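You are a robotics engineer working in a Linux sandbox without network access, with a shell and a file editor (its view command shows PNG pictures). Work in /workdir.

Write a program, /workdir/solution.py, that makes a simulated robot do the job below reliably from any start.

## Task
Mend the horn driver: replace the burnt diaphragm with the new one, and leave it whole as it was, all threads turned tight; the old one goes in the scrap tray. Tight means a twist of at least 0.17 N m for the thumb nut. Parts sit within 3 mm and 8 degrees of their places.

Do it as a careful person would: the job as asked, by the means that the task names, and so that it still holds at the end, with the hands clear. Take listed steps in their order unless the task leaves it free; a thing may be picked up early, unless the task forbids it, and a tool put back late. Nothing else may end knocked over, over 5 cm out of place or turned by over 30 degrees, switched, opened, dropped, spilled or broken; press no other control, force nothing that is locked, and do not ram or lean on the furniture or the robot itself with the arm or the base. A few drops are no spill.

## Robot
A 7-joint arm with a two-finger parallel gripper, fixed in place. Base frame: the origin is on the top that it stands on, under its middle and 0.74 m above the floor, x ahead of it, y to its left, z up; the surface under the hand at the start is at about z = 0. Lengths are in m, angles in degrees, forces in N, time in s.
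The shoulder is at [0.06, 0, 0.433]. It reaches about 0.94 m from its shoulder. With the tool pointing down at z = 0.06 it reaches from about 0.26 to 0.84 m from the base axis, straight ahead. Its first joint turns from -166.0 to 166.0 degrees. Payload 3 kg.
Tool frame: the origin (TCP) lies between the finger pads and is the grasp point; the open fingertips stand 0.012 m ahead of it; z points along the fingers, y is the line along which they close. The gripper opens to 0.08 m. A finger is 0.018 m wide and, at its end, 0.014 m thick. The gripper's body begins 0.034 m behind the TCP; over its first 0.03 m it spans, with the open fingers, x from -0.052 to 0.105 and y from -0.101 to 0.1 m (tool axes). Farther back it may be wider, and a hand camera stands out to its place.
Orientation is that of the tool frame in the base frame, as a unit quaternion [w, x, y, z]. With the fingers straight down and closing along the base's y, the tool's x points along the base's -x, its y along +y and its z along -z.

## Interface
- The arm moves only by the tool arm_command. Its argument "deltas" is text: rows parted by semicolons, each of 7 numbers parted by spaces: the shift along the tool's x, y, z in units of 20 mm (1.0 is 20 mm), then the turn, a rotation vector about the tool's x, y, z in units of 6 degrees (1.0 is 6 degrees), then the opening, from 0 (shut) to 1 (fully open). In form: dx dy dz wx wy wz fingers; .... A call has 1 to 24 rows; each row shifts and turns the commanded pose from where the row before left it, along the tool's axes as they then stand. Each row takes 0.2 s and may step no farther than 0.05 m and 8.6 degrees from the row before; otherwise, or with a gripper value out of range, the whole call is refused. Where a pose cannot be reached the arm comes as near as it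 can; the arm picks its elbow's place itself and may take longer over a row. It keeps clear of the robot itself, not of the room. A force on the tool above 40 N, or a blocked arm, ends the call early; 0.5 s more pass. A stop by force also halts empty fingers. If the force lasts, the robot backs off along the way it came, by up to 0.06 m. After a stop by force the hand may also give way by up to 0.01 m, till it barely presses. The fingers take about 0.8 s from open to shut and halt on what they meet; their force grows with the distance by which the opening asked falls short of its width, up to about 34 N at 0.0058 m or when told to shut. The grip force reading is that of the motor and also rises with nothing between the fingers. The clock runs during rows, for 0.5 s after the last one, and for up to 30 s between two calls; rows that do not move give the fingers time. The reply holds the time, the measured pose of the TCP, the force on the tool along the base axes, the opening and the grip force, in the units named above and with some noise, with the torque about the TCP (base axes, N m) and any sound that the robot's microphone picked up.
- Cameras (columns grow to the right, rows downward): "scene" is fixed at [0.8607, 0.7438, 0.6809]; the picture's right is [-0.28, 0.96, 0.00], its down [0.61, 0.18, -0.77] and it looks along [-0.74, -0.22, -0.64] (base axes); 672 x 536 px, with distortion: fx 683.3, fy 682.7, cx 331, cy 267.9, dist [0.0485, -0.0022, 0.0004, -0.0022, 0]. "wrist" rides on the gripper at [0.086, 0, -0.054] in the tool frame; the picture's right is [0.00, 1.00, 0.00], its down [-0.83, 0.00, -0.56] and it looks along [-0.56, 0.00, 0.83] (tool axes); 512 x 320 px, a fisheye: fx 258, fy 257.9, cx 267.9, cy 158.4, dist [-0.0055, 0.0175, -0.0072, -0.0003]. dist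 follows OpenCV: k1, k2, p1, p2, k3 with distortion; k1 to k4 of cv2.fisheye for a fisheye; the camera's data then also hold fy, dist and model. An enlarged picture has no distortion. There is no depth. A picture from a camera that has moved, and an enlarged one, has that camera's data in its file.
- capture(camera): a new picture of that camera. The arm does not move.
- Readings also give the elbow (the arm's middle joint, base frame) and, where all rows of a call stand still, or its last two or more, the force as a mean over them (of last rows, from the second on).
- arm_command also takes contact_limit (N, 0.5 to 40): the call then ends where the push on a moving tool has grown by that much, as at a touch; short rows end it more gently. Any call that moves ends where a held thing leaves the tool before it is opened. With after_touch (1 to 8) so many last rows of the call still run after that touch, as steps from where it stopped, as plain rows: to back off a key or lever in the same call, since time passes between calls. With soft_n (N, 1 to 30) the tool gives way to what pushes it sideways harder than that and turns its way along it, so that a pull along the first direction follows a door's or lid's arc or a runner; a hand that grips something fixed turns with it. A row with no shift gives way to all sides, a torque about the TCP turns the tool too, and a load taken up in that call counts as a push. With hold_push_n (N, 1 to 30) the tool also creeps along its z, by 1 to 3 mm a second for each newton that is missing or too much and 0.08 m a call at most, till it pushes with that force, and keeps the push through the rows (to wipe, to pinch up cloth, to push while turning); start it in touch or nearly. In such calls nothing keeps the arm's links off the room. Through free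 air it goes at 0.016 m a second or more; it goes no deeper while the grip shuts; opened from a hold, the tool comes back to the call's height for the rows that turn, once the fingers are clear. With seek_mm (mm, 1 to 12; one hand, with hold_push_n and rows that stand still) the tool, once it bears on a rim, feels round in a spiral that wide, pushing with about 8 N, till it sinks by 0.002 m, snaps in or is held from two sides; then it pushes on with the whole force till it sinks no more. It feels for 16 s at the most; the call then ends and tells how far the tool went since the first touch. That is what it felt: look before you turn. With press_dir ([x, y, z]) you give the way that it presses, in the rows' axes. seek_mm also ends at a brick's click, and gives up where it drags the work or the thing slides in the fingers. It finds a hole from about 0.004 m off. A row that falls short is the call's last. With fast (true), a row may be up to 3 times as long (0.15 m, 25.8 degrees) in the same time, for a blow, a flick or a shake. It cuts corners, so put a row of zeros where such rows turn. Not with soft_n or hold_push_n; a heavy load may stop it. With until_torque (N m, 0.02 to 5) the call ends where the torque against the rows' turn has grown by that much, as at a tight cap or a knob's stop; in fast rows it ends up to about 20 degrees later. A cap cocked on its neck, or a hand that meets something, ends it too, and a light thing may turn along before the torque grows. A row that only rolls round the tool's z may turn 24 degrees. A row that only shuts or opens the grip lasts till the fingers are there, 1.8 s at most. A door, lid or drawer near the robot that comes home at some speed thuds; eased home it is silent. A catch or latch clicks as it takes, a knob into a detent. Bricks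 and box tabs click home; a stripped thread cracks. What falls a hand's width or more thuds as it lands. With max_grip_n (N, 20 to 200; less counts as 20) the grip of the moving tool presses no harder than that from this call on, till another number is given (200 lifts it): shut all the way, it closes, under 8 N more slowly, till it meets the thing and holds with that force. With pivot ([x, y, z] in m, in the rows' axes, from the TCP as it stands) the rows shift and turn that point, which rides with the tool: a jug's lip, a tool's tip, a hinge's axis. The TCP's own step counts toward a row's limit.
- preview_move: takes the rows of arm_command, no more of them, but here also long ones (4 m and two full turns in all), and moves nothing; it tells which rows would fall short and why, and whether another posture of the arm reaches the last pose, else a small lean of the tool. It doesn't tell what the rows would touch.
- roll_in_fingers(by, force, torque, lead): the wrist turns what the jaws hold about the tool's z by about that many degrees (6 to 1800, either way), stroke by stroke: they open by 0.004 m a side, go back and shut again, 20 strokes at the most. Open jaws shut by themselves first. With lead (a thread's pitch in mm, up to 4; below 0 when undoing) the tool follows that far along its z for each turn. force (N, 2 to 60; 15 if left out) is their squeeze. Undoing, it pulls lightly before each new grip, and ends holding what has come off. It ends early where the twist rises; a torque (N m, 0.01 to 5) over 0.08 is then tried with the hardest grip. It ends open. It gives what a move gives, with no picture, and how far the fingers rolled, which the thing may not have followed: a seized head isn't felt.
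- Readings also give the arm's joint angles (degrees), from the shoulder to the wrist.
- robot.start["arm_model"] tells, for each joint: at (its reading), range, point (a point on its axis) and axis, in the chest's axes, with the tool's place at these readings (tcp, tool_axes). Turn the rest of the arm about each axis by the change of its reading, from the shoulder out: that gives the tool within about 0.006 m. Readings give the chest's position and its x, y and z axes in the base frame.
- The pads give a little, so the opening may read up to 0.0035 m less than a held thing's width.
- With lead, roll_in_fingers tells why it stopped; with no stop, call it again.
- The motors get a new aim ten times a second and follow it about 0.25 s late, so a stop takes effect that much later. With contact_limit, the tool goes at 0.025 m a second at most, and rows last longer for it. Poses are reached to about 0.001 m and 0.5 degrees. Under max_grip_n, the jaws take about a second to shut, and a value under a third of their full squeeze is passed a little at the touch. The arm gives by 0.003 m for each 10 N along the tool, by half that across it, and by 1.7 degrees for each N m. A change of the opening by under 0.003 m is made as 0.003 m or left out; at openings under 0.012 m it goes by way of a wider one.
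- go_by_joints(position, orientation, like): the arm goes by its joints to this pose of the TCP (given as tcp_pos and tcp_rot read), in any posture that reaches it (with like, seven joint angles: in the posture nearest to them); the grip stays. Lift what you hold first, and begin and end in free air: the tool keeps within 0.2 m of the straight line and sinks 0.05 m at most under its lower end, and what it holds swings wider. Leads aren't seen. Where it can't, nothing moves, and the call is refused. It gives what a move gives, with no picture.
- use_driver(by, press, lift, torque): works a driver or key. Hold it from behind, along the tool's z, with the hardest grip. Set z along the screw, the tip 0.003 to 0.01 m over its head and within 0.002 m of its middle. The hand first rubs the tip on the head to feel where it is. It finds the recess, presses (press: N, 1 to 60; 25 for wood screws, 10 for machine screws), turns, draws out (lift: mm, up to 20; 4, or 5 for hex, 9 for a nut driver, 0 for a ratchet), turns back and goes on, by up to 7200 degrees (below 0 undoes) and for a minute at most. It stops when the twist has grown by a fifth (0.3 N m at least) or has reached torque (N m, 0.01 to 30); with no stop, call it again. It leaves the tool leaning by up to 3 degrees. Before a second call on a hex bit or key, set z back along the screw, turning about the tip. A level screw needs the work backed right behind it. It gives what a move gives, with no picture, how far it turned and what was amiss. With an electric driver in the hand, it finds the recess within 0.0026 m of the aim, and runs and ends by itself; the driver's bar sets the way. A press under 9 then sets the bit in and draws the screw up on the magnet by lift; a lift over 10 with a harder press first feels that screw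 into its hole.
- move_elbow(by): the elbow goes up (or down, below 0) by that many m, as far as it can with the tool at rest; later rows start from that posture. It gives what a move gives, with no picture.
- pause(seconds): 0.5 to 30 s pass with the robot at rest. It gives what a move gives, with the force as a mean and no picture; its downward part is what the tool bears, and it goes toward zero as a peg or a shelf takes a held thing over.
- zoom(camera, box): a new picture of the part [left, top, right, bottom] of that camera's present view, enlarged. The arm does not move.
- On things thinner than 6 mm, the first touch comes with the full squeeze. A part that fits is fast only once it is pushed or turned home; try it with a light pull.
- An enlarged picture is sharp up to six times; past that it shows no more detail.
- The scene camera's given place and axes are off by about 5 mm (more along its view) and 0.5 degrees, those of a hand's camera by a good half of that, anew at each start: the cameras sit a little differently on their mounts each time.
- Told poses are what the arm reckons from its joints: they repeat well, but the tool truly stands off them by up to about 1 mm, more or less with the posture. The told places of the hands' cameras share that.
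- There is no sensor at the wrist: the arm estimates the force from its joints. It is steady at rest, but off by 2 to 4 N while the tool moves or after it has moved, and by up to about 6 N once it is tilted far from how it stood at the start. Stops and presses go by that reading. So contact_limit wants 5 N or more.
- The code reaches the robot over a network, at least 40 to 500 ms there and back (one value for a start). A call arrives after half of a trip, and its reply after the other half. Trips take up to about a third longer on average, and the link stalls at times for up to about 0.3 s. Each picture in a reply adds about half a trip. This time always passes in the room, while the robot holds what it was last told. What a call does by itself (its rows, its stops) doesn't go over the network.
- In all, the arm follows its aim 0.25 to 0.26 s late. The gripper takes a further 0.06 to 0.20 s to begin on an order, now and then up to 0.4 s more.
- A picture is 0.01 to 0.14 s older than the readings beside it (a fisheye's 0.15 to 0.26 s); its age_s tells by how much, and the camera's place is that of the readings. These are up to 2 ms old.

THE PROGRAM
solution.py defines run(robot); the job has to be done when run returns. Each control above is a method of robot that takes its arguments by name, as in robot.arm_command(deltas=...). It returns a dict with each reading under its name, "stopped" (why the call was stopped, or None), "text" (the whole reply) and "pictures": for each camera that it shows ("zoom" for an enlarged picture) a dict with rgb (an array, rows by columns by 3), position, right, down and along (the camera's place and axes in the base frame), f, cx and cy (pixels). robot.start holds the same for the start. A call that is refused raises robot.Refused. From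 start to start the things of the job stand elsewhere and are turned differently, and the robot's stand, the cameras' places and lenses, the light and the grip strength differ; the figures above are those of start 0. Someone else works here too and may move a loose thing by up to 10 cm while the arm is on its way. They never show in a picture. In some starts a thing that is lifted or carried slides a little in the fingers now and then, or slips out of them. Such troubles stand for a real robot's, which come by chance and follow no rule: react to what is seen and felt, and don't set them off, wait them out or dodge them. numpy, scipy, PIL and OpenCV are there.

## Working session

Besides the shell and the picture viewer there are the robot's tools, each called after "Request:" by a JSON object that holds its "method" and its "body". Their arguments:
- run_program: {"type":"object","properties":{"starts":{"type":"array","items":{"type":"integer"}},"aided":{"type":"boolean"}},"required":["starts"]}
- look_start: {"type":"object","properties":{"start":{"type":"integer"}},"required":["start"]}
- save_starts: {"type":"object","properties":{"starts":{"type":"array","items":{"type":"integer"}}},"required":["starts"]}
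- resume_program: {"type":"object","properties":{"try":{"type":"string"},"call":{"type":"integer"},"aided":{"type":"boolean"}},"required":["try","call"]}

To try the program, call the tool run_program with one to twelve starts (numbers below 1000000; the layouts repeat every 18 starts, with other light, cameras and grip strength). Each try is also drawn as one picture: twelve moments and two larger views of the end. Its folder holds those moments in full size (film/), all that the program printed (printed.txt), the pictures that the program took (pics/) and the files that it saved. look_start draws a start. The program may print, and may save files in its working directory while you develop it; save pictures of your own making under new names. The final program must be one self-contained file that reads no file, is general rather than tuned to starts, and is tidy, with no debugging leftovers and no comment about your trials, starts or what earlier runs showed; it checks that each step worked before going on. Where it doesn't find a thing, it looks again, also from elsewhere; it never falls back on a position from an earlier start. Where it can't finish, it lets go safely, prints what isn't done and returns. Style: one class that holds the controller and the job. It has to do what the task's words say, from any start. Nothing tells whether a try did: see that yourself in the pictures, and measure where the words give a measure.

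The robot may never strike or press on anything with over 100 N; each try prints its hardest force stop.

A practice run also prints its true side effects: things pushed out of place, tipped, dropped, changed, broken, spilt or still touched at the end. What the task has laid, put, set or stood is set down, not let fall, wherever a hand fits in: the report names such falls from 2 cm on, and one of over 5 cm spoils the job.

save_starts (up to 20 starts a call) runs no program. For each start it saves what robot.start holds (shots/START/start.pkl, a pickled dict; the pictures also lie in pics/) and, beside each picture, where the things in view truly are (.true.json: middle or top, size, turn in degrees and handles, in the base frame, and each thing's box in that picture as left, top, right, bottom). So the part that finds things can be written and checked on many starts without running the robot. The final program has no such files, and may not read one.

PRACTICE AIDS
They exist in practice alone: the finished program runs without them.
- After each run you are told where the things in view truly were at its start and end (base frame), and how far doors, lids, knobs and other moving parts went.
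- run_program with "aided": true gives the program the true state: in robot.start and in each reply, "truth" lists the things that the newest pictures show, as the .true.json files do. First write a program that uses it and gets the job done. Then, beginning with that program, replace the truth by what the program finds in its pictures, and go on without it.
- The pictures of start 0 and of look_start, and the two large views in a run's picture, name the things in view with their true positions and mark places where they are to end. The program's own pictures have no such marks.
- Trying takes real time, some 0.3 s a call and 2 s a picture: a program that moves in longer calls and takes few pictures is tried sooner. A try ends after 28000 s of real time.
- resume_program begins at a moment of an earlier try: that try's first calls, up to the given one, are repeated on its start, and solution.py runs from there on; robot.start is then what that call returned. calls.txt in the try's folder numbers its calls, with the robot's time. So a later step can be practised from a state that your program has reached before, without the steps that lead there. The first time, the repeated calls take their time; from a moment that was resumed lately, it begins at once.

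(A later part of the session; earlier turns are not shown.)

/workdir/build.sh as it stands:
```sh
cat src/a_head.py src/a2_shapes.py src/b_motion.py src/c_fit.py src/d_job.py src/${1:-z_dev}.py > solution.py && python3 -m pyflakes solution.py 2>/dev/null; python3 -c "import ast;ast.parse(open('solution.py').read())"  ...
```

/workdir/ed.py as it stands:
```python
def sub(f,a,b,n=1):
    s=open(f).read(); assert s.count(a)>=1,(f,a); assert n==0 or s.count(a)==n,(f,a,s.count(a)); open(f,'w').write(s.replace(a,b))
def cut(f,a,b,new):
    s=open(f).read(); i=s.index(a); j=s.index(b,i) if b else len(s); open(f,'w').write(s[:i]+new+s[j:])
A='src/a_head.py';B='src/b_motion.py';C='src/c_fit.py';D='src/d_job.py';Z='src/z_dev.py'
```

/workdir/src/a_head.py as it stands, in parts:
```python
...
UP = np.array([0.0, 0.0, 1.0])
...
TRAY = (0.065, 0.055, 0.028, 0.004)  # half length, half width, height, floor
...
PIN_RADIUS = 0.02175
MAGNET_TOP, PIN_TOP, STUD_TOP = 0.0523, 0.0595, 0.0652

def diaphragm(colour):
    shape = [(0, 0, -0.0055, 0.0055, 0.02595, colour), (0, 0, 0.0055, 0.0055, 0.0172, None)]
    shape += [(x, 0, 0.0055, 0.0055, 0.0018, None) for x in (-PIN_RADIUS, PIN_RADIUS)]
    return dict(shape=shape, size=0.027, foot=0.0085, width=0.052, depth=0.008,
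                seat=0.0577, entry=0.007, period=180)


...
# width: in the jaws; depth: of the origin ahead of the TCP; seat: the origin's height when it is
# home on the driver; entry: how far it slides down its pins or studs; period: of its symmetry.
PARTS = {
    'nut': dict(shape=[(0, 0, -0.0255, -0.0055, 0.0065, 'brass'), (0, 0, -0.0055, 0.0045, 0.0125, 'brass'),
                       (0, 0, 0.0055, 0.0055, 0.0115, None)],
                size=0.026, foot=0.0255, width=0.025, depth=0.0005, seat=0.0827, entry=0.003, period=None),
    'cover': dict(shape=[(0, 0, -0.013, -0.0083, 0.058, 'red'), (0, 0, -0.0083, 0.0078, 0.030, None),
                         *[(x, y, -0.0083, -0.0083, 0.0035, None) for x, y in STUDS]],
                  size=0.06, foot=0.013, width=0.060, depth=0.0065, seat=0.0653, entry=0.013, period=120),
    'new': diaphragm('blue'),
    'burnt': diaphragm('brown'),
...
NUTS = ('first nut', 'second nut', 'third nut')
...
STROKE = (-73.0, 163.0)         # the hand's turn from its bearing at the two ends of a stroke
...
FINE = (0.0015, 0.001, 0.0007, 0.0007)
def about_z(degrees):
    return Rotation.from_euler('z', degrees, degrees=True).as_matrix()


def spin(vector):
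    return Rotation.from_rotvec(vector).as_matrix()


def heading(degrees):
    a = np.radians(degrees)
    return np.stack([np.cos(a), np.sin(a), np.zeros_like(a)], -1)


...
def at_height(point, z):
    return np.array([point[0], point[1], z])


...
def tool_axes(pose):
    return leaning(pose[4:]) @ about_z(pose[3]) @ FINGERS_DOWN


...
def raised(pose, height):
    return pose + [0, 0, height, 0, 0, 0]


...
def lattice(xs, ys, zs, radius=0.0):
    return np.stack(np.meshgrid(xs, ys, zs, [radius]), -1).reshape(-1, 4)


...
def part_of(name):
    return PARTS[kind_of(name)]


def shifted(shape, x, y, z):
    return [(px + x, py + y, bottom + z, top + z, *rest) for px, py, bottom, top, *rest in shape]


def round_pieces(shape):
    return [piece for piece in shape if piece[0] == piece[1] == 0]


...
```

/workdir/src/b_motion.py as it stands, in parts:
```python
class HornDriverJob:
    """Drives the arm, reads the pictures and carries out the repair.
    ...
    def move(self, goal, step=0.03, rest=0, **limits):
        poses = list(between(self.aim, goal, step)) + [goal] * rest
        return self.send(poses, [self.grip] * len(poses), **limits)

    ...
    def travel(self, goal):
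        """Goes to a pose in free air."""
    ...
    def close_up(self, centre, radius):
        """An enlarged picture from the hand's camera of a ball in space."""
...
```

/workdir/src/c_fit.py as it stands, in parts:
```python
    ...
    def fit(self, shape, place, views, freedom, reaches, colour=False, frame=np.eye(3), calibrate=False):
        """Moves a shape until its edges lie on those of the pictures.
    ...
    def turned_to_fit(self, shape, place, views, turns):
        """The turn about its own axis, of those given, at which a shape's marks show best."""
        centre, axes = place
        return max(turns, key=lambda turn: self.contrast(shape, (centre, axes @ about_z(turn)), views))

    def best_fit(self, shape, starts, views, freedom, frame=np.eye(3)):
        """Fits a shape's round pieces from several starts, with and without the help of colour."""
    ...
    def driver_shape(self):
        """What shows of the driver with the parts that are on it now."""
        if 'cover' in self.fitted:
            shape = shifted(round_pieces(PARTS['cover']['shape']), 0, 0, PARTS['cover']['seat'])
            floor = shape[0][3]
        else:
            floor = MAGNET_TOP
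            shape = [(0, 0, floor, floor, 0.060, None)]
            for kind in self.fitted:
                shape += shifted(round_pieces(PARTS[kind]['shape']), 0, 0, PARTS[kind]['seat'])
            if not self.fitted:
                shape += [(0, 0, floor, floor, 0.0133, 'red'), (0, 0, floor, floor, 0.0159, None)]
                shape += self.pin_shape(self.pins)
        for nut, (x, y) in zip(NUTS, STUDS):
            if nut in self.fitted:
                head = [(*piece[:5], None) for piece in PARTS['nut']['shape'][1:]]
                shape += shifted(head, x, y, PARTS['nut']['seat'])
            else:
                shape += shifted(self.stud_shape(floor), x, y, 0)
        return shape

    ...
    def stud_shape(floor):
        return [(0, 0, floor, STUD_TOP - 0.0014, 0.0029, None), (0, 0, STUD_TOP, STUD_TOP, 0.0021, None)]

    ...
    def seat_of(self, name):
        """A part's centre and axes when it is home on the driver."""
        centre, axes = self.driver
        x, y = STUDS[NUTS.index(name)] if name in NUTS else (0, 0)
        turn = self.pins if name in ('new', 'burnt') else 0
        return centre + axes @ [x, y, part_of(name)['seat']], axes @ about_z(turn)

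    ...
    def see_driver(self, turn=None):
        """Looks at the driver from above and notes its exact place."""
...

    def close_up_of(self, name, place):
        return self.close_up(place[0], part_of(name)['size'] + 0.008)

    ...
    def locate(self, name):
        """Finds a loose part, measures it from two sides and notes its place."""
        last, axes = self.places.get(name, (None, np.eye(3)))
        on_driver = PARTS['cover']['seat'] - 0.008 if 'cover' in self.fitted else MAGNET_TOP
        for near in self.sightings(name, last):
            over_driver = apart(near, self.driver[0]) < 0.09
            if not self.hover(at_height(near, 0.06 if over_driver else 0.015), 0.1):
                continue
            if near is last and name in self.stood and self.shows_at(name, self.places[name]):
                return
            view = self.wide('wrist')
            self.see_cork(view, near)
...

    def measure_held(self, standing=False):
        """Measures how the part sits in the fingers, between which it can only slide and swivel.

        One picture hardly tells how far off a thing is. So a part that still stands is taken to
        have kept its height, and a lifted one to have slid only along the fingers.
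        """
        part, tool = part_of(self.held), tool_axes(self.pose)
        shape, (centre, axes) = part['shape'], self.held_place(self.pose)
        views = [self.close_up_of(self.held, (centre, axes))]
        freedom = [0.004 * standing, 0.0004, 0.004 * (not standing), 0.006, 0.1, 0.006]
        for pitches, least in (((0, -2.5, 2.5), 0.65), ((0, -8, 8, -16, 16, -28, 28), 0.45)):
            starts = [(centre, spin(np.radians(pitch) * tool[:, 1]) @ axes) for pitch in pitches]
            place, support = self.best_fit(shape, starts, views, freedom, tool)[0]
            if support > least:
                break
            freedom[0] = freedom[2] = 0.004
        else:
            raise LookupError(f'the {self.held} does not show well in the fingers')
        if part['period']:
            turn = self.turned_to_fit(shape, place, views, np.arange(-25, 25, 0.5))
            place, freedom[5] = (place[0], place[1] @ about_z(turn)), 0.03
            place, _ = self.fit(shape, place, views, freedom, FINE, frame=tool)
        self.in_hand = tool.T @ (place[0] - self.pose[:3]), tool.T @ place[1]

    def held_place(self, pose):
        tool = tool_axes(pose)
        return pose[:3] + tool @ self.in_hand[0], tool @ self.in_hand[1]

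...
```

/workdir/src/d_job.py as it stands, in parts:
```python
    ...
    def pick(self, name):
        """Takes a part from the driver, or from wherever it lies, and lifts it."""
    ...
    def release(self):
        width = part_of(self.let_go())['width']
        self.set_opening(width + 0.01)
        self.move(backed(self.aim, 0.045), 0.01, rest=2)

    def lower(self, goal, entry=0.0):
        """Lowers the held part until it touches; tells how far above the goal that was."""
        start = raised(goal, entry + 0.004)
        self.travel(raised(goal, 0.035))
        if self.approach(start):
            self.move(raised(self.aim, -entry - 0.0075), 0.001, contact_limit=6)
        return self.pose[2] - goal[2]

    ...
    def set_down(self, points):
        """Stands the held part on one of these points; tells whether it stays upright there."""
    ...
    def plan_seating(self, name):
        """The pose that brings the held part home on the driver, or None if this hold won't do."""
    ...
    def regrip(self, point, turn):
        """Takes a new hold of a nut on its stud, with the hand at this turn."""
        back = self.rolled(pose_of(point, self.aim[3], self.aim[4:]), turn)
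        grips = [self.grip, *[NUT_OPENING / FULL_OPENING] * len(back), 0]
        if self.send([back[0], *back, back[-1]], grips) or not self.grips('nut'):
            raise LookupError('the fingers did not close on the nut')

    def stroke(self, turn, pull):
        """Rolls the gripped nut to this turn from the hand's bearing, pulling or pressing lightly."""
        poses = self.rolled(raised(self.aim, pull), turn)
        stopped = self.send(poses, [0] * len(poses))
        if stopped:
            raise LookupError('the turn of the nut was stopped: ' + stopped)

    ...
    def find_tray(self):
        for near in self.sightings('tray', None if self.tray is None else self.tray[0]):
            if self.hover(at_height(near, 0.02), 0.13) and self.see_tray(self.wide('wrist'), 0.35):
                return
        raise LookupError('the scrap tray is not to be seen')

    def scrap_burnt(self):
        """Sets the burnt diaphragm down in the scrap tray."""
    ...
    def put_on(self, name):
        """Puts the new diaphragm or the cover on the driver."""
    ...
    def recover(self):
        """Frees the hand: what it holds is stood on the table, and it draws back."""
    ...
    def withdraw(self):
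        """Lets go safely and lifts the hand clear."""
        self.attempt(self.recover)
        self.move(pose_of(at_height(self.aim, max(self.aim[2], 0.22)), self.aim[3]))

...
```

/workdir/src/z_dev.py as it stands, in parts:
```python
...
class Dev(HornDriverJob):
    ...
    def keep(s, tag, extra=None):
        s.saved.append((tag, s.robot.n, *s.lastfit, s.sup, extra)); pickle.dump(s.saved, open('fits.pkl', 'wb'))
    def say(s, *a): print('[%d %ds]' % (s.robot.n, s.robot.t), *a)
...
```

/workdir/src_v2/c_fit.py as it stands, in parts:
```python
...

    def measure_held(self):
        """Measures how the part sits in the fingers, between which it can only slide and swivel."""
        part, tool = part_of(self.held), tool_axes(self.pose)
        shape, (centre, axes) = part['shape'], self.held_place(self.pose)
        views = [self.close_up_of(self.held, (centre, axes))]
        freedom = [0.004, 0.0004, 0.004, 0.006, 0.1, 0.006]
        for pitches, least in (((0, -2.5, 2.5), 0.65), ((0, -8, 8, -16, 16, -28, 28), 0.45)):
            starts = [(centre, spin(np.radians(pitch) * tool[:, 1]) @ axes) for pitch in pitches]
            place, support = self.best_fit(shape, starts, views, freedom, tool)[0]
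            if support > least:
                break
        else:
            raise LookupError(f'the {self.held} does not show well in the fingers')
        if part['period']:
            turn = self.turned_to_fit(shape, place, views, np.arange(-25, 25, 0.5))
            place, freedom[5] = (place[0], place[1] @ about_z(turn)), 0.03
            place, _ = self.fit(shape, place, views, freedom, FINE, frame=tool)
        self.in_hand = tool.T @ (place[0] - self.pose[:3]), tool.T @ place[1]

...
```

```bash
cd /workdir && cat src/d_job.py
```

```text
    # ---------------------------------------------------------------- handling parts

    def plan_grasp(self, name):
        """The best pose at which to close the fingers round a part."""
        part, (centre, axes), options = part_of(name), self.places[name], []
        pitches = [0] if name in self.fitted else np.arange(-180, 180, 5)
        holds = [(0, 0), (0, 0.002), (0, 0.004)]            # off the pads' middle: aside and ahead
        fallen = name in NUTS and tilt_of(axes) > 20
        if fallen:
            holds += [(-0.003, 0.006), (0.003, 0.006), (-0.005, 0.008), (0.005, 0.008)]
        for turn in np.arange(0, 360, 5):
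            awkward = 0
            if name == 'cover':
                awkward = 2 * abs(wrap(turn + 90, 120))     # one hole is to face the camera
            elif name == 'new':
                off = abs(wrap(turn - 90, 60))              # the fingers are to pass between the studs
                awkward = 0.1 * off if off <= 10 else 15
            for pitch in pitches:
                tool = axes @ about_z(turn) @ FINGERS_DOWN @ spin([0, np.radians(pitch), 0])
                if tool[2, 2] > -0.6:
                    continue
                for aside, ahead in holds:
                    pose = pose_with(centre - tool @ [aside, 0, part['depth'] + ahead], tool)
                    cost = (awkward + abs(pitch) + 0.3 * np.linalg.norm(pose[4:])
                            + (1500 if fallen else 6000) * ahead + 0.01 * abs(pose[3] - self.aim[3]))
                    options.append((cost, pose))
        pose = self.choose(options, part['width'] + 0.01, ignore=name)
        if pose is None:
            raise LookupError(f'the hand does not get at the {name}')
        return pose

    def pick(self, name):
        """Takes a part from the driver, or from wherever it lies, and lifts it."""
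        part = part_of(name)
        if name in self.fitted:
            self.see_driver()
        else:
            self.locate(name)
        grasp, place = self.plan_grasp(name), self.places[name]
        self.set_opening(part['width'] + 0.01)
        self.travel(backed(grasp, 0.045))
        (centre, _), support = self.fit(round_pieces(part['shape']), place, [self.close_up_of(name, place)],
                                        [0.003, 0.003, 0, 0, 0, 0], MEDIUM + FINE)
        if support < 0.4 or apart(centre, place[0]) > 0.002:
            raise LookupError(f'the {name} is no longer where it was')
        if not self.approach(backed(grasp, 0.022)) or self.move(backed(self.aim, -0.022), 0.003, contact_limit=7):
            raise LookupError(f'the fingers met something beside the {name}')
        self.set_opening(0)
        if not self.grips(name):
            raise LookupError(f'the fingers did not close on the {name}')
        self.take(name, place)
        self.fitted.discard(name)
        self.measure_held(standing=True)
        if self.move(raised(self.aim, 0.02), 0.002, contact_limit=12):
            self.let_go()
            if apart(place[0], self.seat_of(name)[0]) < 0.003:
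                self.fitted.add(name)
            raise LookupError(f'the {name} does not come free')
        self.move(raised(self.aim, 0.008), rest=2)
        self.measure_held()

    def grips(self, name):
        """Whether the shut fingers stand as far apart as this part is wide; the pads give a little."""
        return abs(self.opening + 0.001 - part_of(name)['width']) < 0.003

    def take(self, name, place):
        """Notes that the fingers hold the part that is at this place."""
        tool = tool_axes(self.pose)
        self.held, self.in_hand = name, (tool.T @ (place[0] - self.pose[:3]) * [1, 0, 1], tool.T @ place[1])
        del self.bodies[name]
        self.stood.discard(name)

    def let_go(self):
        """Notes that the part is no longer held, and where it was last."""
        name, self.held = self.held, None
        self.note(name, self.held_place(self.pose))
        return name

    def release(self):
        width = part_of(self.let_go())['width']
        self.set_opening(width + 0.01)
        self.move(backed(self.aim, 0.045), 0.01, rest=2)

    def lower(self, goal, entry=0.0):
        """Lowers the held part until it touches; tells how far above the goal that was."""
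        start = raised(goal, entry + 0.004)
        self.travel(raised(goal, 0.035))
        if self.approach(start):
            self.move(raised(self.aim, -entry - 0.0075), 0.001, contact_limit=6)
        return self.pose[2] - goal[2]

    def free_spot(self, name):
        """A point of bare table near the driver with room for a part and for the hand."""
        radius = max(piece[4] for piece in part_of(name)['shape'])
        spots = np.vstack([self.driver[0] + out * heading(np.arange(0, 360, 8))
                           for out in np.arange(0.13, 0.3, 0.015)])
        rings = spots[:, None] + np.vstack([share * (radius + 0.03) * heading(np.arange(0, 360, 30))
                                            for share in (0.1, 0.55, 1.0)])
        bare = np.max([sample(view, mask_of(view, 'table'), rings) for view in self.table_views], 0).mean(1)
        costs = apart(spots, self.driver[0]) + np.maximum(0.97 - bare, 0) * 3
        costs += 5 * np.maximum(np.abs(apart(spots, SHOULDER) - 0.52) - 0.17, 0)
        askew = tilt_of(FINGERS_DOWN @ self.in_hand[1]) > 20
        for other, bodies in self.bodies.items():
            wanted = {'magnet': 0.075, 'leaflet': 0.16, 'stand': 0.13, 'new': 0.1}.get(other, 0.05)
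            if other not in self.fitted:
                gaps = np.min([gap_to(body, spots) for body in bodies], 0) - radius
                costs += 5 * np.maximum(wanted + 0.04 * askew - gaps, 0) + 10 * (gaps < 0.015)
        return spots[costs.argmin()]

    def plan_set_down(self, name, points):
        """The pose that stands the held part on one of these points, as upright as the arm can."""
        part, (centre, axes), options = part_of(name), self.in_hand, []
        rims = centre + np.vstack([rim_points(part['shape']), -part['foot'] * UP]) @ axes.T
        own_lean = lean_of(FINGERS_DOWN @ axes[:, 2])
        leans = [UPRIGHT] + [heading(way)[:2] * lean for lean in range(8, 50, 8) for way in range(0, 360, 30)]
        for turn in bearing(points[0]) + np.arange(TURN_RANGE[0] + 5, TURN_RANGE[1], 10):
            righting = -about_z(turn)[:2, :2] @ own_lean
            for lean in [righting, *np.outer(np.arange(20, 56, 2.5), unit(righting)), *leans]:
                tool = tool_axes(pose_of(points[0], turn, lean))
                cost = tilt_of(tool @ axes) + 0.02 * abs(turn - self.aim[3])
                over = at_height(-tool @ centre, -(rims @ tool[2]).min())
                options += [(cost + 200 * apart(point, points[0]), pose_of(point + over, turn, lean))
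                            for point in points]
        pose = self.choose(options, part['width'] + 0.01)
        if pose is None:
            raise LookupError(f'there is no way to set the {name} down')
        return pose

    def set_down(self, points):
        """Stands the held part on one of these points; tells whether it stays upright there."""
        name = self.held
        goal = self.plan_set_down(name, points)
        above = self.lower(goal)
        if above > 0.008:
            self.bodies[f'obstacle {len(self.bodies)}'] = [post(self.held_place(goal)[0], 0.03, above)]
            raise LookupError(f'the {name} met something on its way down')
        self.release()
        centre, axes = self.places[name]
        upright = at_height(centre, points[0][2] + part_of(name)['foot']), about_z(angle_of(axes[:, 0]))
        if self.shows_at(name, upright):
            self.stood.add(name)
        return name in self.stood

    def park(self):
        return self.set_down([self.free_spot(self.held)])

    def plan_seating(self, name):
        """The pose that brings the held part home on the driver, or None if this hold won't do."""
        part, (centre, axes), (target, seat) = part_of(name), self.in_hand, self.seat_of(name)
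        foot, askew = -part['foot'] * UP, tilt_of(FINGERS_DOWN @ axes)
        if askew > 4:
            return None
        if name in NUTS:
            target = target + THREAD_LENGTH * UP
            tools = [about_z(bearing(target) + STROKE[1]) @ FINGERS_DOWN]
        else:
            tools = [seat @ about_z(turn) @ axes.T for turn in range(0, 360, part['period'])]
        options = []
        for index, tool in enumerate(tools):
            if askew < 1.5:
                tool = about_z(pose_with(target, tool)[3]) @ FINGERS_DOWN
            pose = pose_with(target + foot - tool @ (centre + axes @ foot), tool)
            cost = 5 * (index > 0) * (name == 'cover') + 0.01 * abs(pose[3] - self.aim[3])
            options.append((cost, raised(pose, 0.003)))     # at the end the fingertips all but touch
        pose = self.choose(options, part['width'] + 0.004)
        return None if pose is None else raised(pose, -0.003)

    def seat(self, name):
        """Fetches a part and lowers it onto its pins or studs; it is still held afterwards."""
        entry = part_of(name)['entry']
        for _ in range(4):
            if name == 'cover':
                self.see_driver()
            self.pick(name)
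            goal = self.plan_seating(name)
            if goal is not None:
                break
            self.park()
        else:
            raise LookupError(f'no hold on the {name} suits its seat')
        for nudge in (0, 0, *(0.0007 * heading(np.array([0, 180, 90, 270])))):
            if name == 'cover':
                self.travel(raised(goal, 0.035))
            else:
                self.see_driver(goal[3])
            self.measure_held()
            goal = self.plan_seating(name)
            if goal is None:
                break
            goal[:3] += nudge
            above = self.lower(goal, entry)
            if abs(above) < 0.002:
                return
            self.move(raised(goal, 0.035), 0.005)
        raise LookupError(f'the {name} does not go home')

    # ---------------------------------------------------------------- threads

    def reach_nut(self, name, turn):
        """Brings the open fingers round a nut on its stud; returns the stud's point for the TCP."""
        self.set_opening(NUT_OPENING)
        self.see_driver(bearing(self.driver[0]) + turn)
        point = at_height(self.seat_of(name)[0], NUT_GRIP_HEIGHT)
        grasp = pose_of(point, bearing(point) + turn)
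        self.travel(raised(grasp, 0.035))
        if not self.approach(raised(grasp, 0.022)) or self.move(raised(self.aim, -0.022), 0.003, contact_limit=7):
            raise LookupError(f'the fingers met something beside the {name}')
        return self.aim[:3].copy()

    @staticmethod
    def rolled(start, turn):
        """A pose, followed by those that roll the hand from it to this turn from its bearing."""
        last = bearing(start[:3]) + turn
        turns = np.linspace(start[3], last, int(np.ceil(abs(last - start[3]) / 23.9)) + 1)
        return [pose_of(start[:3], turn, start[4:]) for turn in turns]

    def regrip(self, point, turn):
        """Takes a new hold of a nut on its stud, with the hand at this turn."""
        back = self.rolled(pose_of(point, self.aim[3], self.aim[4:]), turn)
        grips = [self.grip, *[NUT_OPENING / FULL_OPENING] * len(back), 0]
        if self.send([back[0], *back, back[-1]], grips) or not self.grips('nut'):
            raise LookupError('the fingers did not close on the nut')

    def stroke(self, turn, pull):
        """Rolls the gripped nut to this turn from the hand's bearing, pulling or pressing lightly."""
        poses = self.rolled(raised(self.aim, pull), turn)
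        stopped = self.send(poses, [0] * len(poses))
        if stopped:
            raise LookupError('the turn of the nut was stopped: ' + stopped)

    def comes_off(self, name):
        """Pulls lightly at the gripped nut; tells whether that lifts it off its stud."""
        self.take(name, (self.pose[:3] - 0.0005 * UP, np.eye(3)))
        self.fitted.discard(name)
        if self.move(raised(self.aim, 0.008), 0.001, contact_limit=6):
            self.fitted.add(self.let_go())
            return False
        self.move(raised(self.aim, 0.025), 0.01, rest=2)
        self.measure_held()
        return True

    def unscrew(self, name):
        """Undoes a nut and lifts it off its stud."""
        point = self.reach_nut(name, STROKE[0])
        for count in range(18):
            self.regrip(point, STROKE[0])
            self.stroke(STROKE[1], 0.0025)
            gave_way = self.aim[2] - self.pose[2] < 0.001
            if (gave_way or count >= 9) and self.comes_off(name):
                return
        raise LookupError(f'the {name} does not come off')

    def start_nut(self, name):
        """Sets a nut on its stud and runs it most of the way down; returns the stud's point for the TCP."""
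        self.seat(name)
        self.fitted.add(self.let_go())
        point = at_height(self.seat_of(name)[0], NUT_GRIP_HEIGHT)
        for count in range(8):
            self.stroke(STROKE[0], -0.001 if count < 3 else 0)
            self.regrip(point, STROKE[1])
        return point

    def leave_nut(self):
        self.set_opening(NUT_OPENING)
        self.move(raised(self.aim, 0.03), 0.01)

    # ---------------------------------------------------------------- the steps

    def put_aside(self, name):
        """Takes a nut or the cover off the driver and stands it on the table."""
        for _ in range(4):
            if name in NUTS and name in self.fitted:
                self.unscrew(name)
            else:
                self.pick(name)
            if self.park():
                return
        raise LookupError(f'the {name} does not stay upright')

    def find_tray(self):
        for near in self.sightings('tray', None if self.tray is None else self.tray[0]):
            if self.hover(at_height(near, 0.02), 0.13) and self.see_tray(self.wide('wrist'), 0.35):
                return
        raise LookupError('the scrap tray is not to be seen')

    def scrap_burnt(self):
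        """Sets the burnt diaphragm down in the scrap tray."""
        self.find_tray()
        self.pick('burnt')
        centre, turn = self.tray
        offsets = lattice([0, -0.01, 0.01, -0.02, 0.02], [0, -0.01, 0.01], [0])[:, :3]
        if not self.set_down(centre + offsets @ about_z(turn).T):
            self.locate('burnt')
        self.find_tray()
        inside = np.abs(about_z(self.tray[1]).T @ (self.places['burnt'][0] - self.tray[0]))
        if (inside > [TRAY[0] - 0.018, TRAY[1] - 0.018, 0.02]).any():
            raise LookupError('the burnt diaphragm is not in the tray')

    def put_on(self, name):
        """Puts the new diaphragm or the cover on the driver."""
        self.seat(name)
        self.release()
        self.fitted.add(name)
        self.hover(at_height(self.driver[0], 0.06), 0.08)
        if not self.fit_driver([self.close_up(at_height(self.driver[0], 0.06), 0.068)]):
            self.fitted.discard(name)
            raise LookupError(f'the {name} does not sit right')

    def tighten(self, name):
        """Turns a nut, which it first sets on its stud if need be, until it is tight.

        The wrist feels the twist only roughly, so each stop is followed by a firm turn in which
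        the fingers slip round the head; the nut is tight once the wrist stops again at once.
        """
        point = self.reach_nut(name, STROKE[1]) if name in self.fitted else self.start_nut(name)
        for _ in range(7):
            rolling = self.robot.roll_in_fingers(by=500, force=20, torque=TIGHT, lead=THREAD_PITCH)
            self.read(rolling)
            self.aim, self.grip = self.pose.copy(), NUT_OPENING / FULL_OPENING
            self.regrip(point, STROKE[1])
            if 'torque' in str(rolling['stopped']):
                self.move(pose_of(point, self.aim[3] - 96))
                if rolling['fingers rolled'] < 45:
                    return self.leave_nut()
            elif self.comes_off(name):
                raise LookupError(f'the thread of the {name} has not taken')
            self.regrip(point, STROKE[1])
        raise LookupError(f'the {name} does not get tight')

    def check_nut(self, name):
        """Tries a nut's twist once more, and feels whether it is down on the cover and not jammed above."""
        self.tighten(name)
        self.set_opening(0)
        top = at_height(self.seat_of(name)[0], PARTS['nut']['seat'] + 0.0055 + FINGERTIP)
        self.move(pose_of(top + 0.006 * UP, self.aim[3]), 0.005, contact_limit=8)
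        self.move(raised(self.aim, -0.009), 0.001, contact_limit=6)
        above = self.pose[2] - top[2]
        self.move(raised(self.aim, 0.02), 0.01)
        if above > 0.002:
            self.unscrew(name)
            raise LookupError(f'the {name} was jammed above its seat')

    def recover(self):
        """Frees the hand: what it holds is stood on the table, and it draws back."""
        self.aim = self.pose.copy()
        if self.held:
            self.move(raised(self.aim, 0.03), 0.01)
            self.park()
        else:
            self.set_opening(min(self.opening + 0.008, FULL_OPENING))
            self.move(backed(self.aim, 0.045 * (self.aim[2] < 0.12)), 0.01)

    def attempt(self, step, *arguments):
        """Carries out a step, beginning it anew after a mishap."""
        for count in range(6):
            try:
                if count:
                    self.recover()
                return step(*arguments)
            except (LookupError, self.robot.Refused) as trouble:
                print(f'{trouble}; trying again')
        raise RuntimeError('it failed again and again')

    def withdraw(self):
        """Lets go safely and lifts the hand clear."""
        self.attempt(self.recover)
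        self.move(pose_of(at_height(self.aim, max(self.aim[2], 0.22)), self.aim[3]))

    def run(self):
        steps = [('find the driver', self.survey)]
        steps += [(f'take off the {name}', self.put_aside, name) for name in (*NUTS, 'cover')]
        steps += [('put the burnt diaphragm in the scrap tray', self.scrap_burnt),
                  ('fit the new diaphragm', self.put_on, 'new'), ('fit the cover', self.put_on, 'cover')]
        steps += [(f'screw on the {name}', self.tighten, name) for name in NUTS]
        steps += [(f'check the {name}', self.check_nut, name) for name in NUTS]
        try:
            while steps:
                self.attempt(*steps[0][1:])
                steps.pop(0)
            print('The driver is mended.')
        except RuntimeError as trouble:
            print(f'Stopped, as {trouble}. Not done: ' + ', '.join(step[0] for step in steps))
        self.withdraw()
```

```bash
cd /workdir && cat src/z_dev.py; cat src/t_fits.py
```

```text
import pickle, time, traceback, functools
np.set_printoptions(suppress=True, linewidth=200, precision=2)
_out = []
_print = print
def print(*a):
    line = ' '.join(str(x) for x in a); _out.append(line); open('log.txt', 'a').write(line + '\n')
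class Proxy:
    def __init__(s, r): s.r = r; s.n = 0; s.truth = r.start.get('truth', []); s.start = r.start; s.Refused = r.Refused; s.t = 0; s.j = None
    def __getattr__(s, k):
        def f(**kw):
            s.n += 1; rep = getattr(s.r, k)(**kw)
            if rep.get('truth'): s.truth = rep['truth']
            s.t = rep.get('time_s', s.t)
            if 'joint angles' in rep: open('joints.txt', 'a').write('%d %s %s %s %s %s\n' % (s.n, k, rep['joint angles'], rep['tcp_pos'], rep.get('elbow'), rep.get('force')))
            if k == 'move_elbow': print('   elbow', s.j, '->', rep['joint angles'], rep.get('stopped'))
            s.j = rep.get('joint angles', s.j)
            for key in rep:
                if 'sound' in key or 'heard' in key: print('   sound', s.n, rep[key])
            if rep.get('stopped') and 'as much as was' not in rep['stopped']: print('   !', s.n, k, str(rep['stopped'])[:70], 'F', rep.get('force'))
            for key in rep:
                if 'out of reach' in key: print('   !', s.n, k, str(rep[key])[:100])
            if k == 'preview_move' and str(rep.get('would fall short')) not in ('None', 'none', 'no'): print('   preview', str(rep.get('would fall short'))[:130])
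            if k == 'roll_in_fingers': print('   rolled', rep.get('fingers rolled'))
            return rep
        return f
TN = {'cover': 'driver cover', 'new': 'new diaphragm', 'burnt': 'burnt diaphragm', 'nut': 'thumb nut', 'magnet': 'driver magnet'}
class Dev(HornDriverJob):
    saved = []
    def tr(s, kind, c):
        T = [t for t in s.robot.truth if t['name'] == TN[kind]]
        if not T: return ''
        t = min(T, key=lambda t: np.linalg.norm(np.array(t['centre']) - c))
        return 'true %s yaw %s tilt %s' % ((np.array(t['centre']) * 1000).round(), t['yaw'], t['tilt'])
    def view(s, picture, camera):
        v = super().view(picture, camera); v['n'] = s.robot.n; return v
    def strip(s, views): return [{k: x for k, x in v.items() if not (isinstance(x, np.ndarray) and x.size > 100)} for v in views]
    def fit(s, shape, place, views, *a, **k):
        r = super().fit(shape, place, views, *a, **k); s.sup = r[1]; s.lastfit = (shape, r[0], s.strip(views), s.balance['wrist']); return r
    def keep(s, tag, extra=None):
        s.saved.append((tag, s.robot.n, *s.lastfit, s.sup, extra)); pickle.dump(s.saved, open('fits.pkl', 'wb'))
    def say(s, *a): print('[%d %ds]' % (s.robot.n, s.robot.t), *a)
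    def pl(s, p): return '%s yaw %.1f tilt %.1f' % ((p[0] * 1000).round(1), angle_of(p[1][:, 0]), tilt_of(p[1]))
    def fit_driver(s, views, near=None, calibrate=False):
        ok = super().fit_driver(views, near, calibrate); p = s.lastfit[1]; s.keep('driver', (set(s.fitted), s.pins))
        s.say('driver', s.pl(p), 'sup %.2f' % s.sup, 'pins', s.pins, s.tr('magnet', p[0]))
        if calibrate: print('   mount', s.mount_shift * 1000, Rotation.from_matrix(s.mount_turn).as_rotvec(degrees=True))
        return ok
    def best_fit(s, shape, *a, **k):
        r = super().best_fit(shape, *a, **k); s.sup = r[0][1]; s.lastfit = (s.lastfit[0], r[0][0], *s.lastfit[2:]); return r
    def fit_loose(s, name, views, centre, turn):
        kind = kind_of(name); p, sup = super().fit_loose(name, views, centre, turn); s.sup = sup; s.lastfit = (PARTS[kind]['shape'], p, *s.lastfit[2:]); s.keep('loose ' + kind, (centre, turn))
        s.say('loose', kind, s.pl(p), 'sup %.2f' % sup, s.tr(kind, p[0])); return p, sup
    def measure_held(s, **k):
        before = s.held_place(s.pose)
        try: super().measure_held(**k)
        finally:
            if s.held:
                s.keep('held ' + kind_of(s.held), (before, s.pose.copy())); c, A = s.in_hand; B = FINGERS_DOWN @ A
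                s.say('held', s.held, (c * 1000).round(1), 'lean', lean_of(B[:, 2]).round(1), 'yaw %.1f' % angle_of(B[:, 0]), 'sup %.2f' % s.sup, 'open', s.opening)
    def shows_at(s, name, place):
        r = super().shows_at(name, place); s.keep('shows ' + kind_of(name)); s.say('shows', name, s.pl(s.lastfit[1]), 'sup %.2f' % s.sup, s.tr(kind_of(name), place[0])); return r
    def rel(s, p): return '%s turn-az %.0f lean %s' % ((p[:3] * 1000).round(1), p[3] - bearing(p[:3]), p[4:].round(1))
    def plan_grasp(s, name):
        p = super().plan_grasp(name); s.say('grasp', name, s.rel(p), 'gap %.1f' % (1000 * s.gaps(p, hand_points(PARTS[kind_of(name)]['width'] + 0.01), name).min())); return p
    def take(s, name, place):
        super().take(name, place); s.say('take', name, 'precheck %.2f' % s.sup, 'open', s.opening, 'grip', s.reply['grip_force'], 'F', s.reply['force'])
    def lower(s, goal, entry=0.0):
        r = super().lower(goal, entry); s.say('lower', s.held, s.rel(goal), 'above %.1f' % (r * 1000), 'miss', ((s.pose - goal)[[0, 1, 3]] * [1000, 1000, 1]).round(1)); return r
    def stroke(s, *a, **k):
        r = super().stroke(*a, **k); open('log.txt', 'a').write('(%.1f %.0f %.2f%s)' % ((s.aim[2] - s.pose[2]) * 1000, s.reply['force'][2], s.reply['wrist_torque'][2], '')); return r
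    def attempt(s, step, *a):
        state = {k: v for k, v in s.__dict__.items() if k not in ('robot', 'lastfit', 'reply', 'lens', 'table_views')}
        state['table_views'] = s.strip(s.table_views); pickle.dump(state, open('state_%d.pkl' % s.robot.n, 'wb'))
        s.say('== step', step.__name__, *a); return super().attempt(step, *a)
    def see_tray(s, view, least):
        r = super().see_tray(view, least); s.say('tray', r, s.tray and ((s.tray[0] * 1000).round(), round(s.tray[1]))); return r

def run(robot):
    job = Dev(Proxy(robot))
    try: job.run()
    except Exception: print(traceback.format_exc())
    _print('\n'.join(l[:150] for l in _out if 'again' in l or 'mended' in l or 'Stopped' in l or 'Trace' in l)[-900:])
import sys,pickle,glob,json,time; sys.path.append(".")
exec(open('solution.py').read().split('import pickle, time')[0])
from mont import mont
from PIL import Image
np.set_printoptions(suppress=True, linewidth=200, precision=2)
_idx={}
def pic(run,v,bal):
    if run not in _idx:
        _idx[run]=[(f,json.load(open(f))) for f in sorted(glob.glob(run+'/pics/*.json')) if 'true' not in f]
    f=min(_idx[run],key=lambda t:np.abs(np.array(t[1]['position'])-v['position']).sum()+abs(t[1]['f']-v['f'])+abs(t[1]['cx']-v['cx'])+np.abs(np.array(t[1]['along'])-v['along']).sum()+abs(t[1]['age_s']-v['age_s']))[0]
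    v=dict(v); v['file']=f; v['rgb']=np.array(Image.open(f[:-4]+'png').convert('RGB')); v['image']=v['rgb'].astype(np.float32)/255/bal[0].astype(np.float32); v['hsv']=cv2.cvtColor(v['image'],cv2.COLOR_RGB2HSV); return v
def fits(run,want=None):
    for tag,n,shape,place,views,bal,sup,extra in pickle.load(open(run+'/fits.pkl','rb')):
        if want is None or want(tag,n,extra): yield dict(run=run,tag=tag,n=n,shape=shape,place=place,views=[pic(run,v,bal) for v in views],sup=sup,extra=extra)
def draw(v,shape,place,scale=2,reach=0.0007):
    c,A=place; P,M,pc,b=outlines(shape,A.T@(v['eye']-c)); P=c+P@A.T; M=M@A.T; d,w=find_edges(v,v['image'],P,M,reach)
    im=cv2.resize(v['rgb'],None,fx=scale,fy=scale,interpolation=cv2.INTER_CUBIC)
    for u,dd,ww in zip(project(v,P),d,w):
        cv2.circle(im,tuple(((u+0.5)*scale-0.5).round().astype(int).tolist()),1,(0,255,0) if ww>0.15 and abs(dd)<0.6*reach else (255,0,255),-1)
    return im
def job():
    j=HornDriverJob.__new__(HornDriverJob); j.bodies={}; j.places={}; return j
if __name__=='__main__':
    ims=[]
    for a in sys.argv[3:]:
        run,ns=a.split(':'); ns=[int(x) for x in ns.split(',')]
        for f in fits('runs/'+run,lambda t,n,e:n in ns):
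            for v in f['views']: ims.append(draw(v,f['shape'],f['place'])); print(f['tag'],f['n'],v['file'],v['rgb'].shape)
    w=int(sys.argv[2]); ims=[cv2.resize(i,(w,int(i.shape[0]*w/i.shape[1])),interpolation=cv2.INTER_AREA) for i in ims]
    mont(ims,'v/a.png',int(sys.argv[1]))
```

```bash
cd /workdir && cp -r src src_v3 && cat > e1.py <<'EOF'
from ed import *
cut(C,"    def measure_held(self, standing=False):","        if part['period']:\n            turn = self.turned_to_fit(shape, place, views, np.arange(-25",'''    def measure_held(self):
        """Measures how the part sits in the fingers, between which it can only slide and swivel."""
        part, tool = part_of(self.held), tool_axes(self.pose)
        shape, (centre, axes) = part['shape'], self.held_place(self.pose)
        views = [self.close_up(centre - 0.003 * UP, part['size'] + 0.01)]
        freedom = [0.004, 0.0004, 0.004, 0.006, 0.1, 0.006]
        for slips, pitches, least in (((0, 0.0055), (0, -2.5, 2.5), 0.7),
                                      ((0, 0.0055, 0.011), (0, -8, 8, -16, 16, -28, 28), 0.45)):
            starts = [(centre - slip * UP, spin(np.radians(pitch) * tool[:, 1]) @ axes)
                      for slip in slips for pitch in pitches]
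            place, support = self.best_fit(shape, starts, views, freedom, tool)[0]
            if support > least:
                break
        else:
            raise LookupError(f'the {self.held} does not show well in the fingers')
''')
sub(C,"    def close_up_of(self, name, place):",'''    def stud_offset(self, name):
        """How far a nut's stud, seen from close by, stands from where it was taken to be."""
        foot = at_height(self.seat_of(name)[0], 0)
        views = [self.close_up(foot + 0.062 * UP, 0.016)]
        (centre, _), support = self.fit(self.stud_shape(COVER_TOP), (foot, np.eye(3)), views,
                                        [0.001, 0.001, 0, 0, 0, 0], FINE)
        return (centre - foot) * (support > 0.6)

    def close_up_of(self, name, place):''')
sub(A,"MAGNET_TOP, PIN_TOP, STUD_TOP = 0.0523, 0.0595, 0.0652","MAGNET_TOP, COVER_TOP, PIN_TOP, STUD_TOP = 0.0523, 0.057, 0.0595, 0.0652")
sub(C,"on_driver = PARTS['cover']['seat'] - 0.008 if 'cover' in self.fitted else MAGNET_TOP","on_driver = COVER_TOP if 'cover' in self.fitted else MAGNET_TOP")
sub(C,'''            shape = shifted(round_pieces(PARTS['cover']['shape']), 0, 0, PARTS['cover']['seat'])
            floor = shape[0][3]
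''','''            floor = COVER_TOP
            shape = shifted(round_pieces(PARTS['cover']['shape']), 0, 0, PARTS['cover']['seat'])
''')
sub(D,"        self.measure_held(standing=True)\n","")
sub(D,"        if above > 0.008:\n","        if above > 0.0125:\n")
sub(D,'''        """The pose that brings the held part home on the driver, or None if this hold won't do."""''','''        """The pose that brings the held part home on the driver."""''')
sub(D,'''        if askew > 4:
            return None
''','''        if askew > 4:
            raise LookupError(f'the {name} sits askew in the fingers')
''')
cut(D,"        return None if pose is None else raised(pose, -0.003)","    # ---------------------------------------------------------------- threads",'''        if pose is None:
            raise LookupError(f'this hold on the {name} does not suit its seat')
        return raised(pose, -0.003)

    def seat(self, name):
        """Fetches a part and lowers it onto its pins or studs; it is still held afterwards."""
        if name == 'cover':
            self.see_driver()                               # the held cover will hide it
        self.pick(name)
        part, goal = part_of(name), self.plan_seating(name)
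        for nudge in (0, 0, *(part['play'] * heading(np.array([0, 180, 60, 240, 120, 300])))):
            if name != 'cover':
                self.see_driver(goal[3])
            self.travel(raised(self.plan_seating(name), 0.035))
            self.measure_held()
            goal = self.plan_seating(name)
            goal[:3] += nudge + (self.stud_offset(name) if name in NUTS else 0)
            above = self.lower(goal, part['entry'])
            if above < 0.0035 and self.thread_takes() if name in NUTS else abs(above) < 0.002:
                return
            self.move(raised(self.aim, 0.02), 0.005)
        raise LookupError(f'the {name} does not go home')

''')
sub(D,"    def comes_off(self, name):",'''    def thread_takes(self):
        """Gives the held nut a turn on its stud; tells whether it then withstands a light pull."""
        self.stroke(STROKE[0], -0.001)
        self.move(raised(self.aim, 0.003), rest=2)
        return self.aim[2] - self.pose[2] > 0.0012

    def comes_off(self, name):''')
sub(D,'''        for count in range(8):
            self.stroke(STROKE[0], -0.001 if count < 3 else 0)
            self.regrip(point, STROKE[1])
''','''        self.regrip(point, STROKE[1])
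        for count in range(7):
            self.stroke(STROKE[0], -0.001 if count < 2 else 0)
            self.regrip(point, STROKE[1])
''')
cut(D,"    def scrap_burnt(self):","    def put_on(self, name):",'''    def scrap_burnt(self):
        """Sets the burnt diaphragm down in the scrap tray."""
        offsets = lattice([0, -0.01, 0.01, -0.02, 0.02], [0, -0.01, 0.01], [0])[:, :3]
        for _ in range(4):
            self.find_tray()
            centre, turn = self.tray
            if 'burnt' not in self.fitted:
                self.locate('burnt')
                off = np.abs(about_z(turn).T @ (self.places['burnt'][0] - centre))
                if (off < [TRAY[0] - 0.018, TRAY[1] - 0.018, 0.02]).all():
                    return
            self.pick('burnt')
            self.set_down(centre + offsets @ about_z(turn).T)
        raise LookupError('the burnt diaphragm is not in the tray')

''')
sub(D,"        for count in range(6):\n            try:","        for count in range(10):\n            try:")
cut(D,"    def withdraw(self):","    def run(self):",'''    def withdraw(self):
        """Lets go safely and lifts the hand clear."""
        try:
            self.recover()
        except (LookupError, self.robot.Refused):
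            if self.held:
                self.move(raised(self.aim, 0.01 - self.aim[2]), 0.003, contact_limit=6)
                self.release()
        self.move(raised(self.aim, max(0.22 - self.aim[2], 0)))

''')
sub(A,"seat=0.0577, entry=0.007, period=180)","seat=0.0577, entry=0.007, play=0.0007, period=180)")
sub(A,"                size=0.026, foot=0.0255, width=0.025, depth=0.0005, seat=0.0827, entry=0.003, period=None),","                size=0.026, foot=0.0255, width=0.025, depth=0.0005,\n                seat=0.0827, entry=0.003, play=0.0011, period=None),")
sub(A,"                  size=0.06, foot=0.013, width=0.060, depth=0.0065, seat=0.0653, entry=0.013, period=120),","                  size=0.06, foot=0.013, width=0.060, depth=0.0065,\n                  seat=0.0653, entry=0.013, play=0.0007, period=120),")
sub(A,"# home on the driver; entry: how far it slides down its pins or studs; period: of its symmetry.","# home on the driver; entry: how far it slides down its pins or studs; play: how far aside it still\n# finds them; period: of its symmetry.")
sub(Z,"    def attempt(s, step, *a):",'''    def stud_offset(s, name):
        r = super().stud_offset(name); s.keep('stud'); s.say('stud', (r * 1000).round(1), 'sup %.2f' % s.sup); return r
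    def thread_takes(s):
        r = super().thread_takes(); s.say('takes', r, 'lag %.1f' % (1000 * (s.aim[2] - s.pose[2])), s.reply['force']); return r
    def attempt(s, step, *a):''')
open('src/z_final.py','w').write('''

def run(robot):
    HornDriverJob(robot).run()
''')
EOF
python3 e1.py && sh build.sh && ls runs | tail -15
```

```text
1485 solution.py
026_start0
026_start10
026_start11
026_start12
026_start13
026_start6
026_start8
026_start9
027_start10
028_start12
028_start13
028_start3
028_start7
028_start8
028_start9
```

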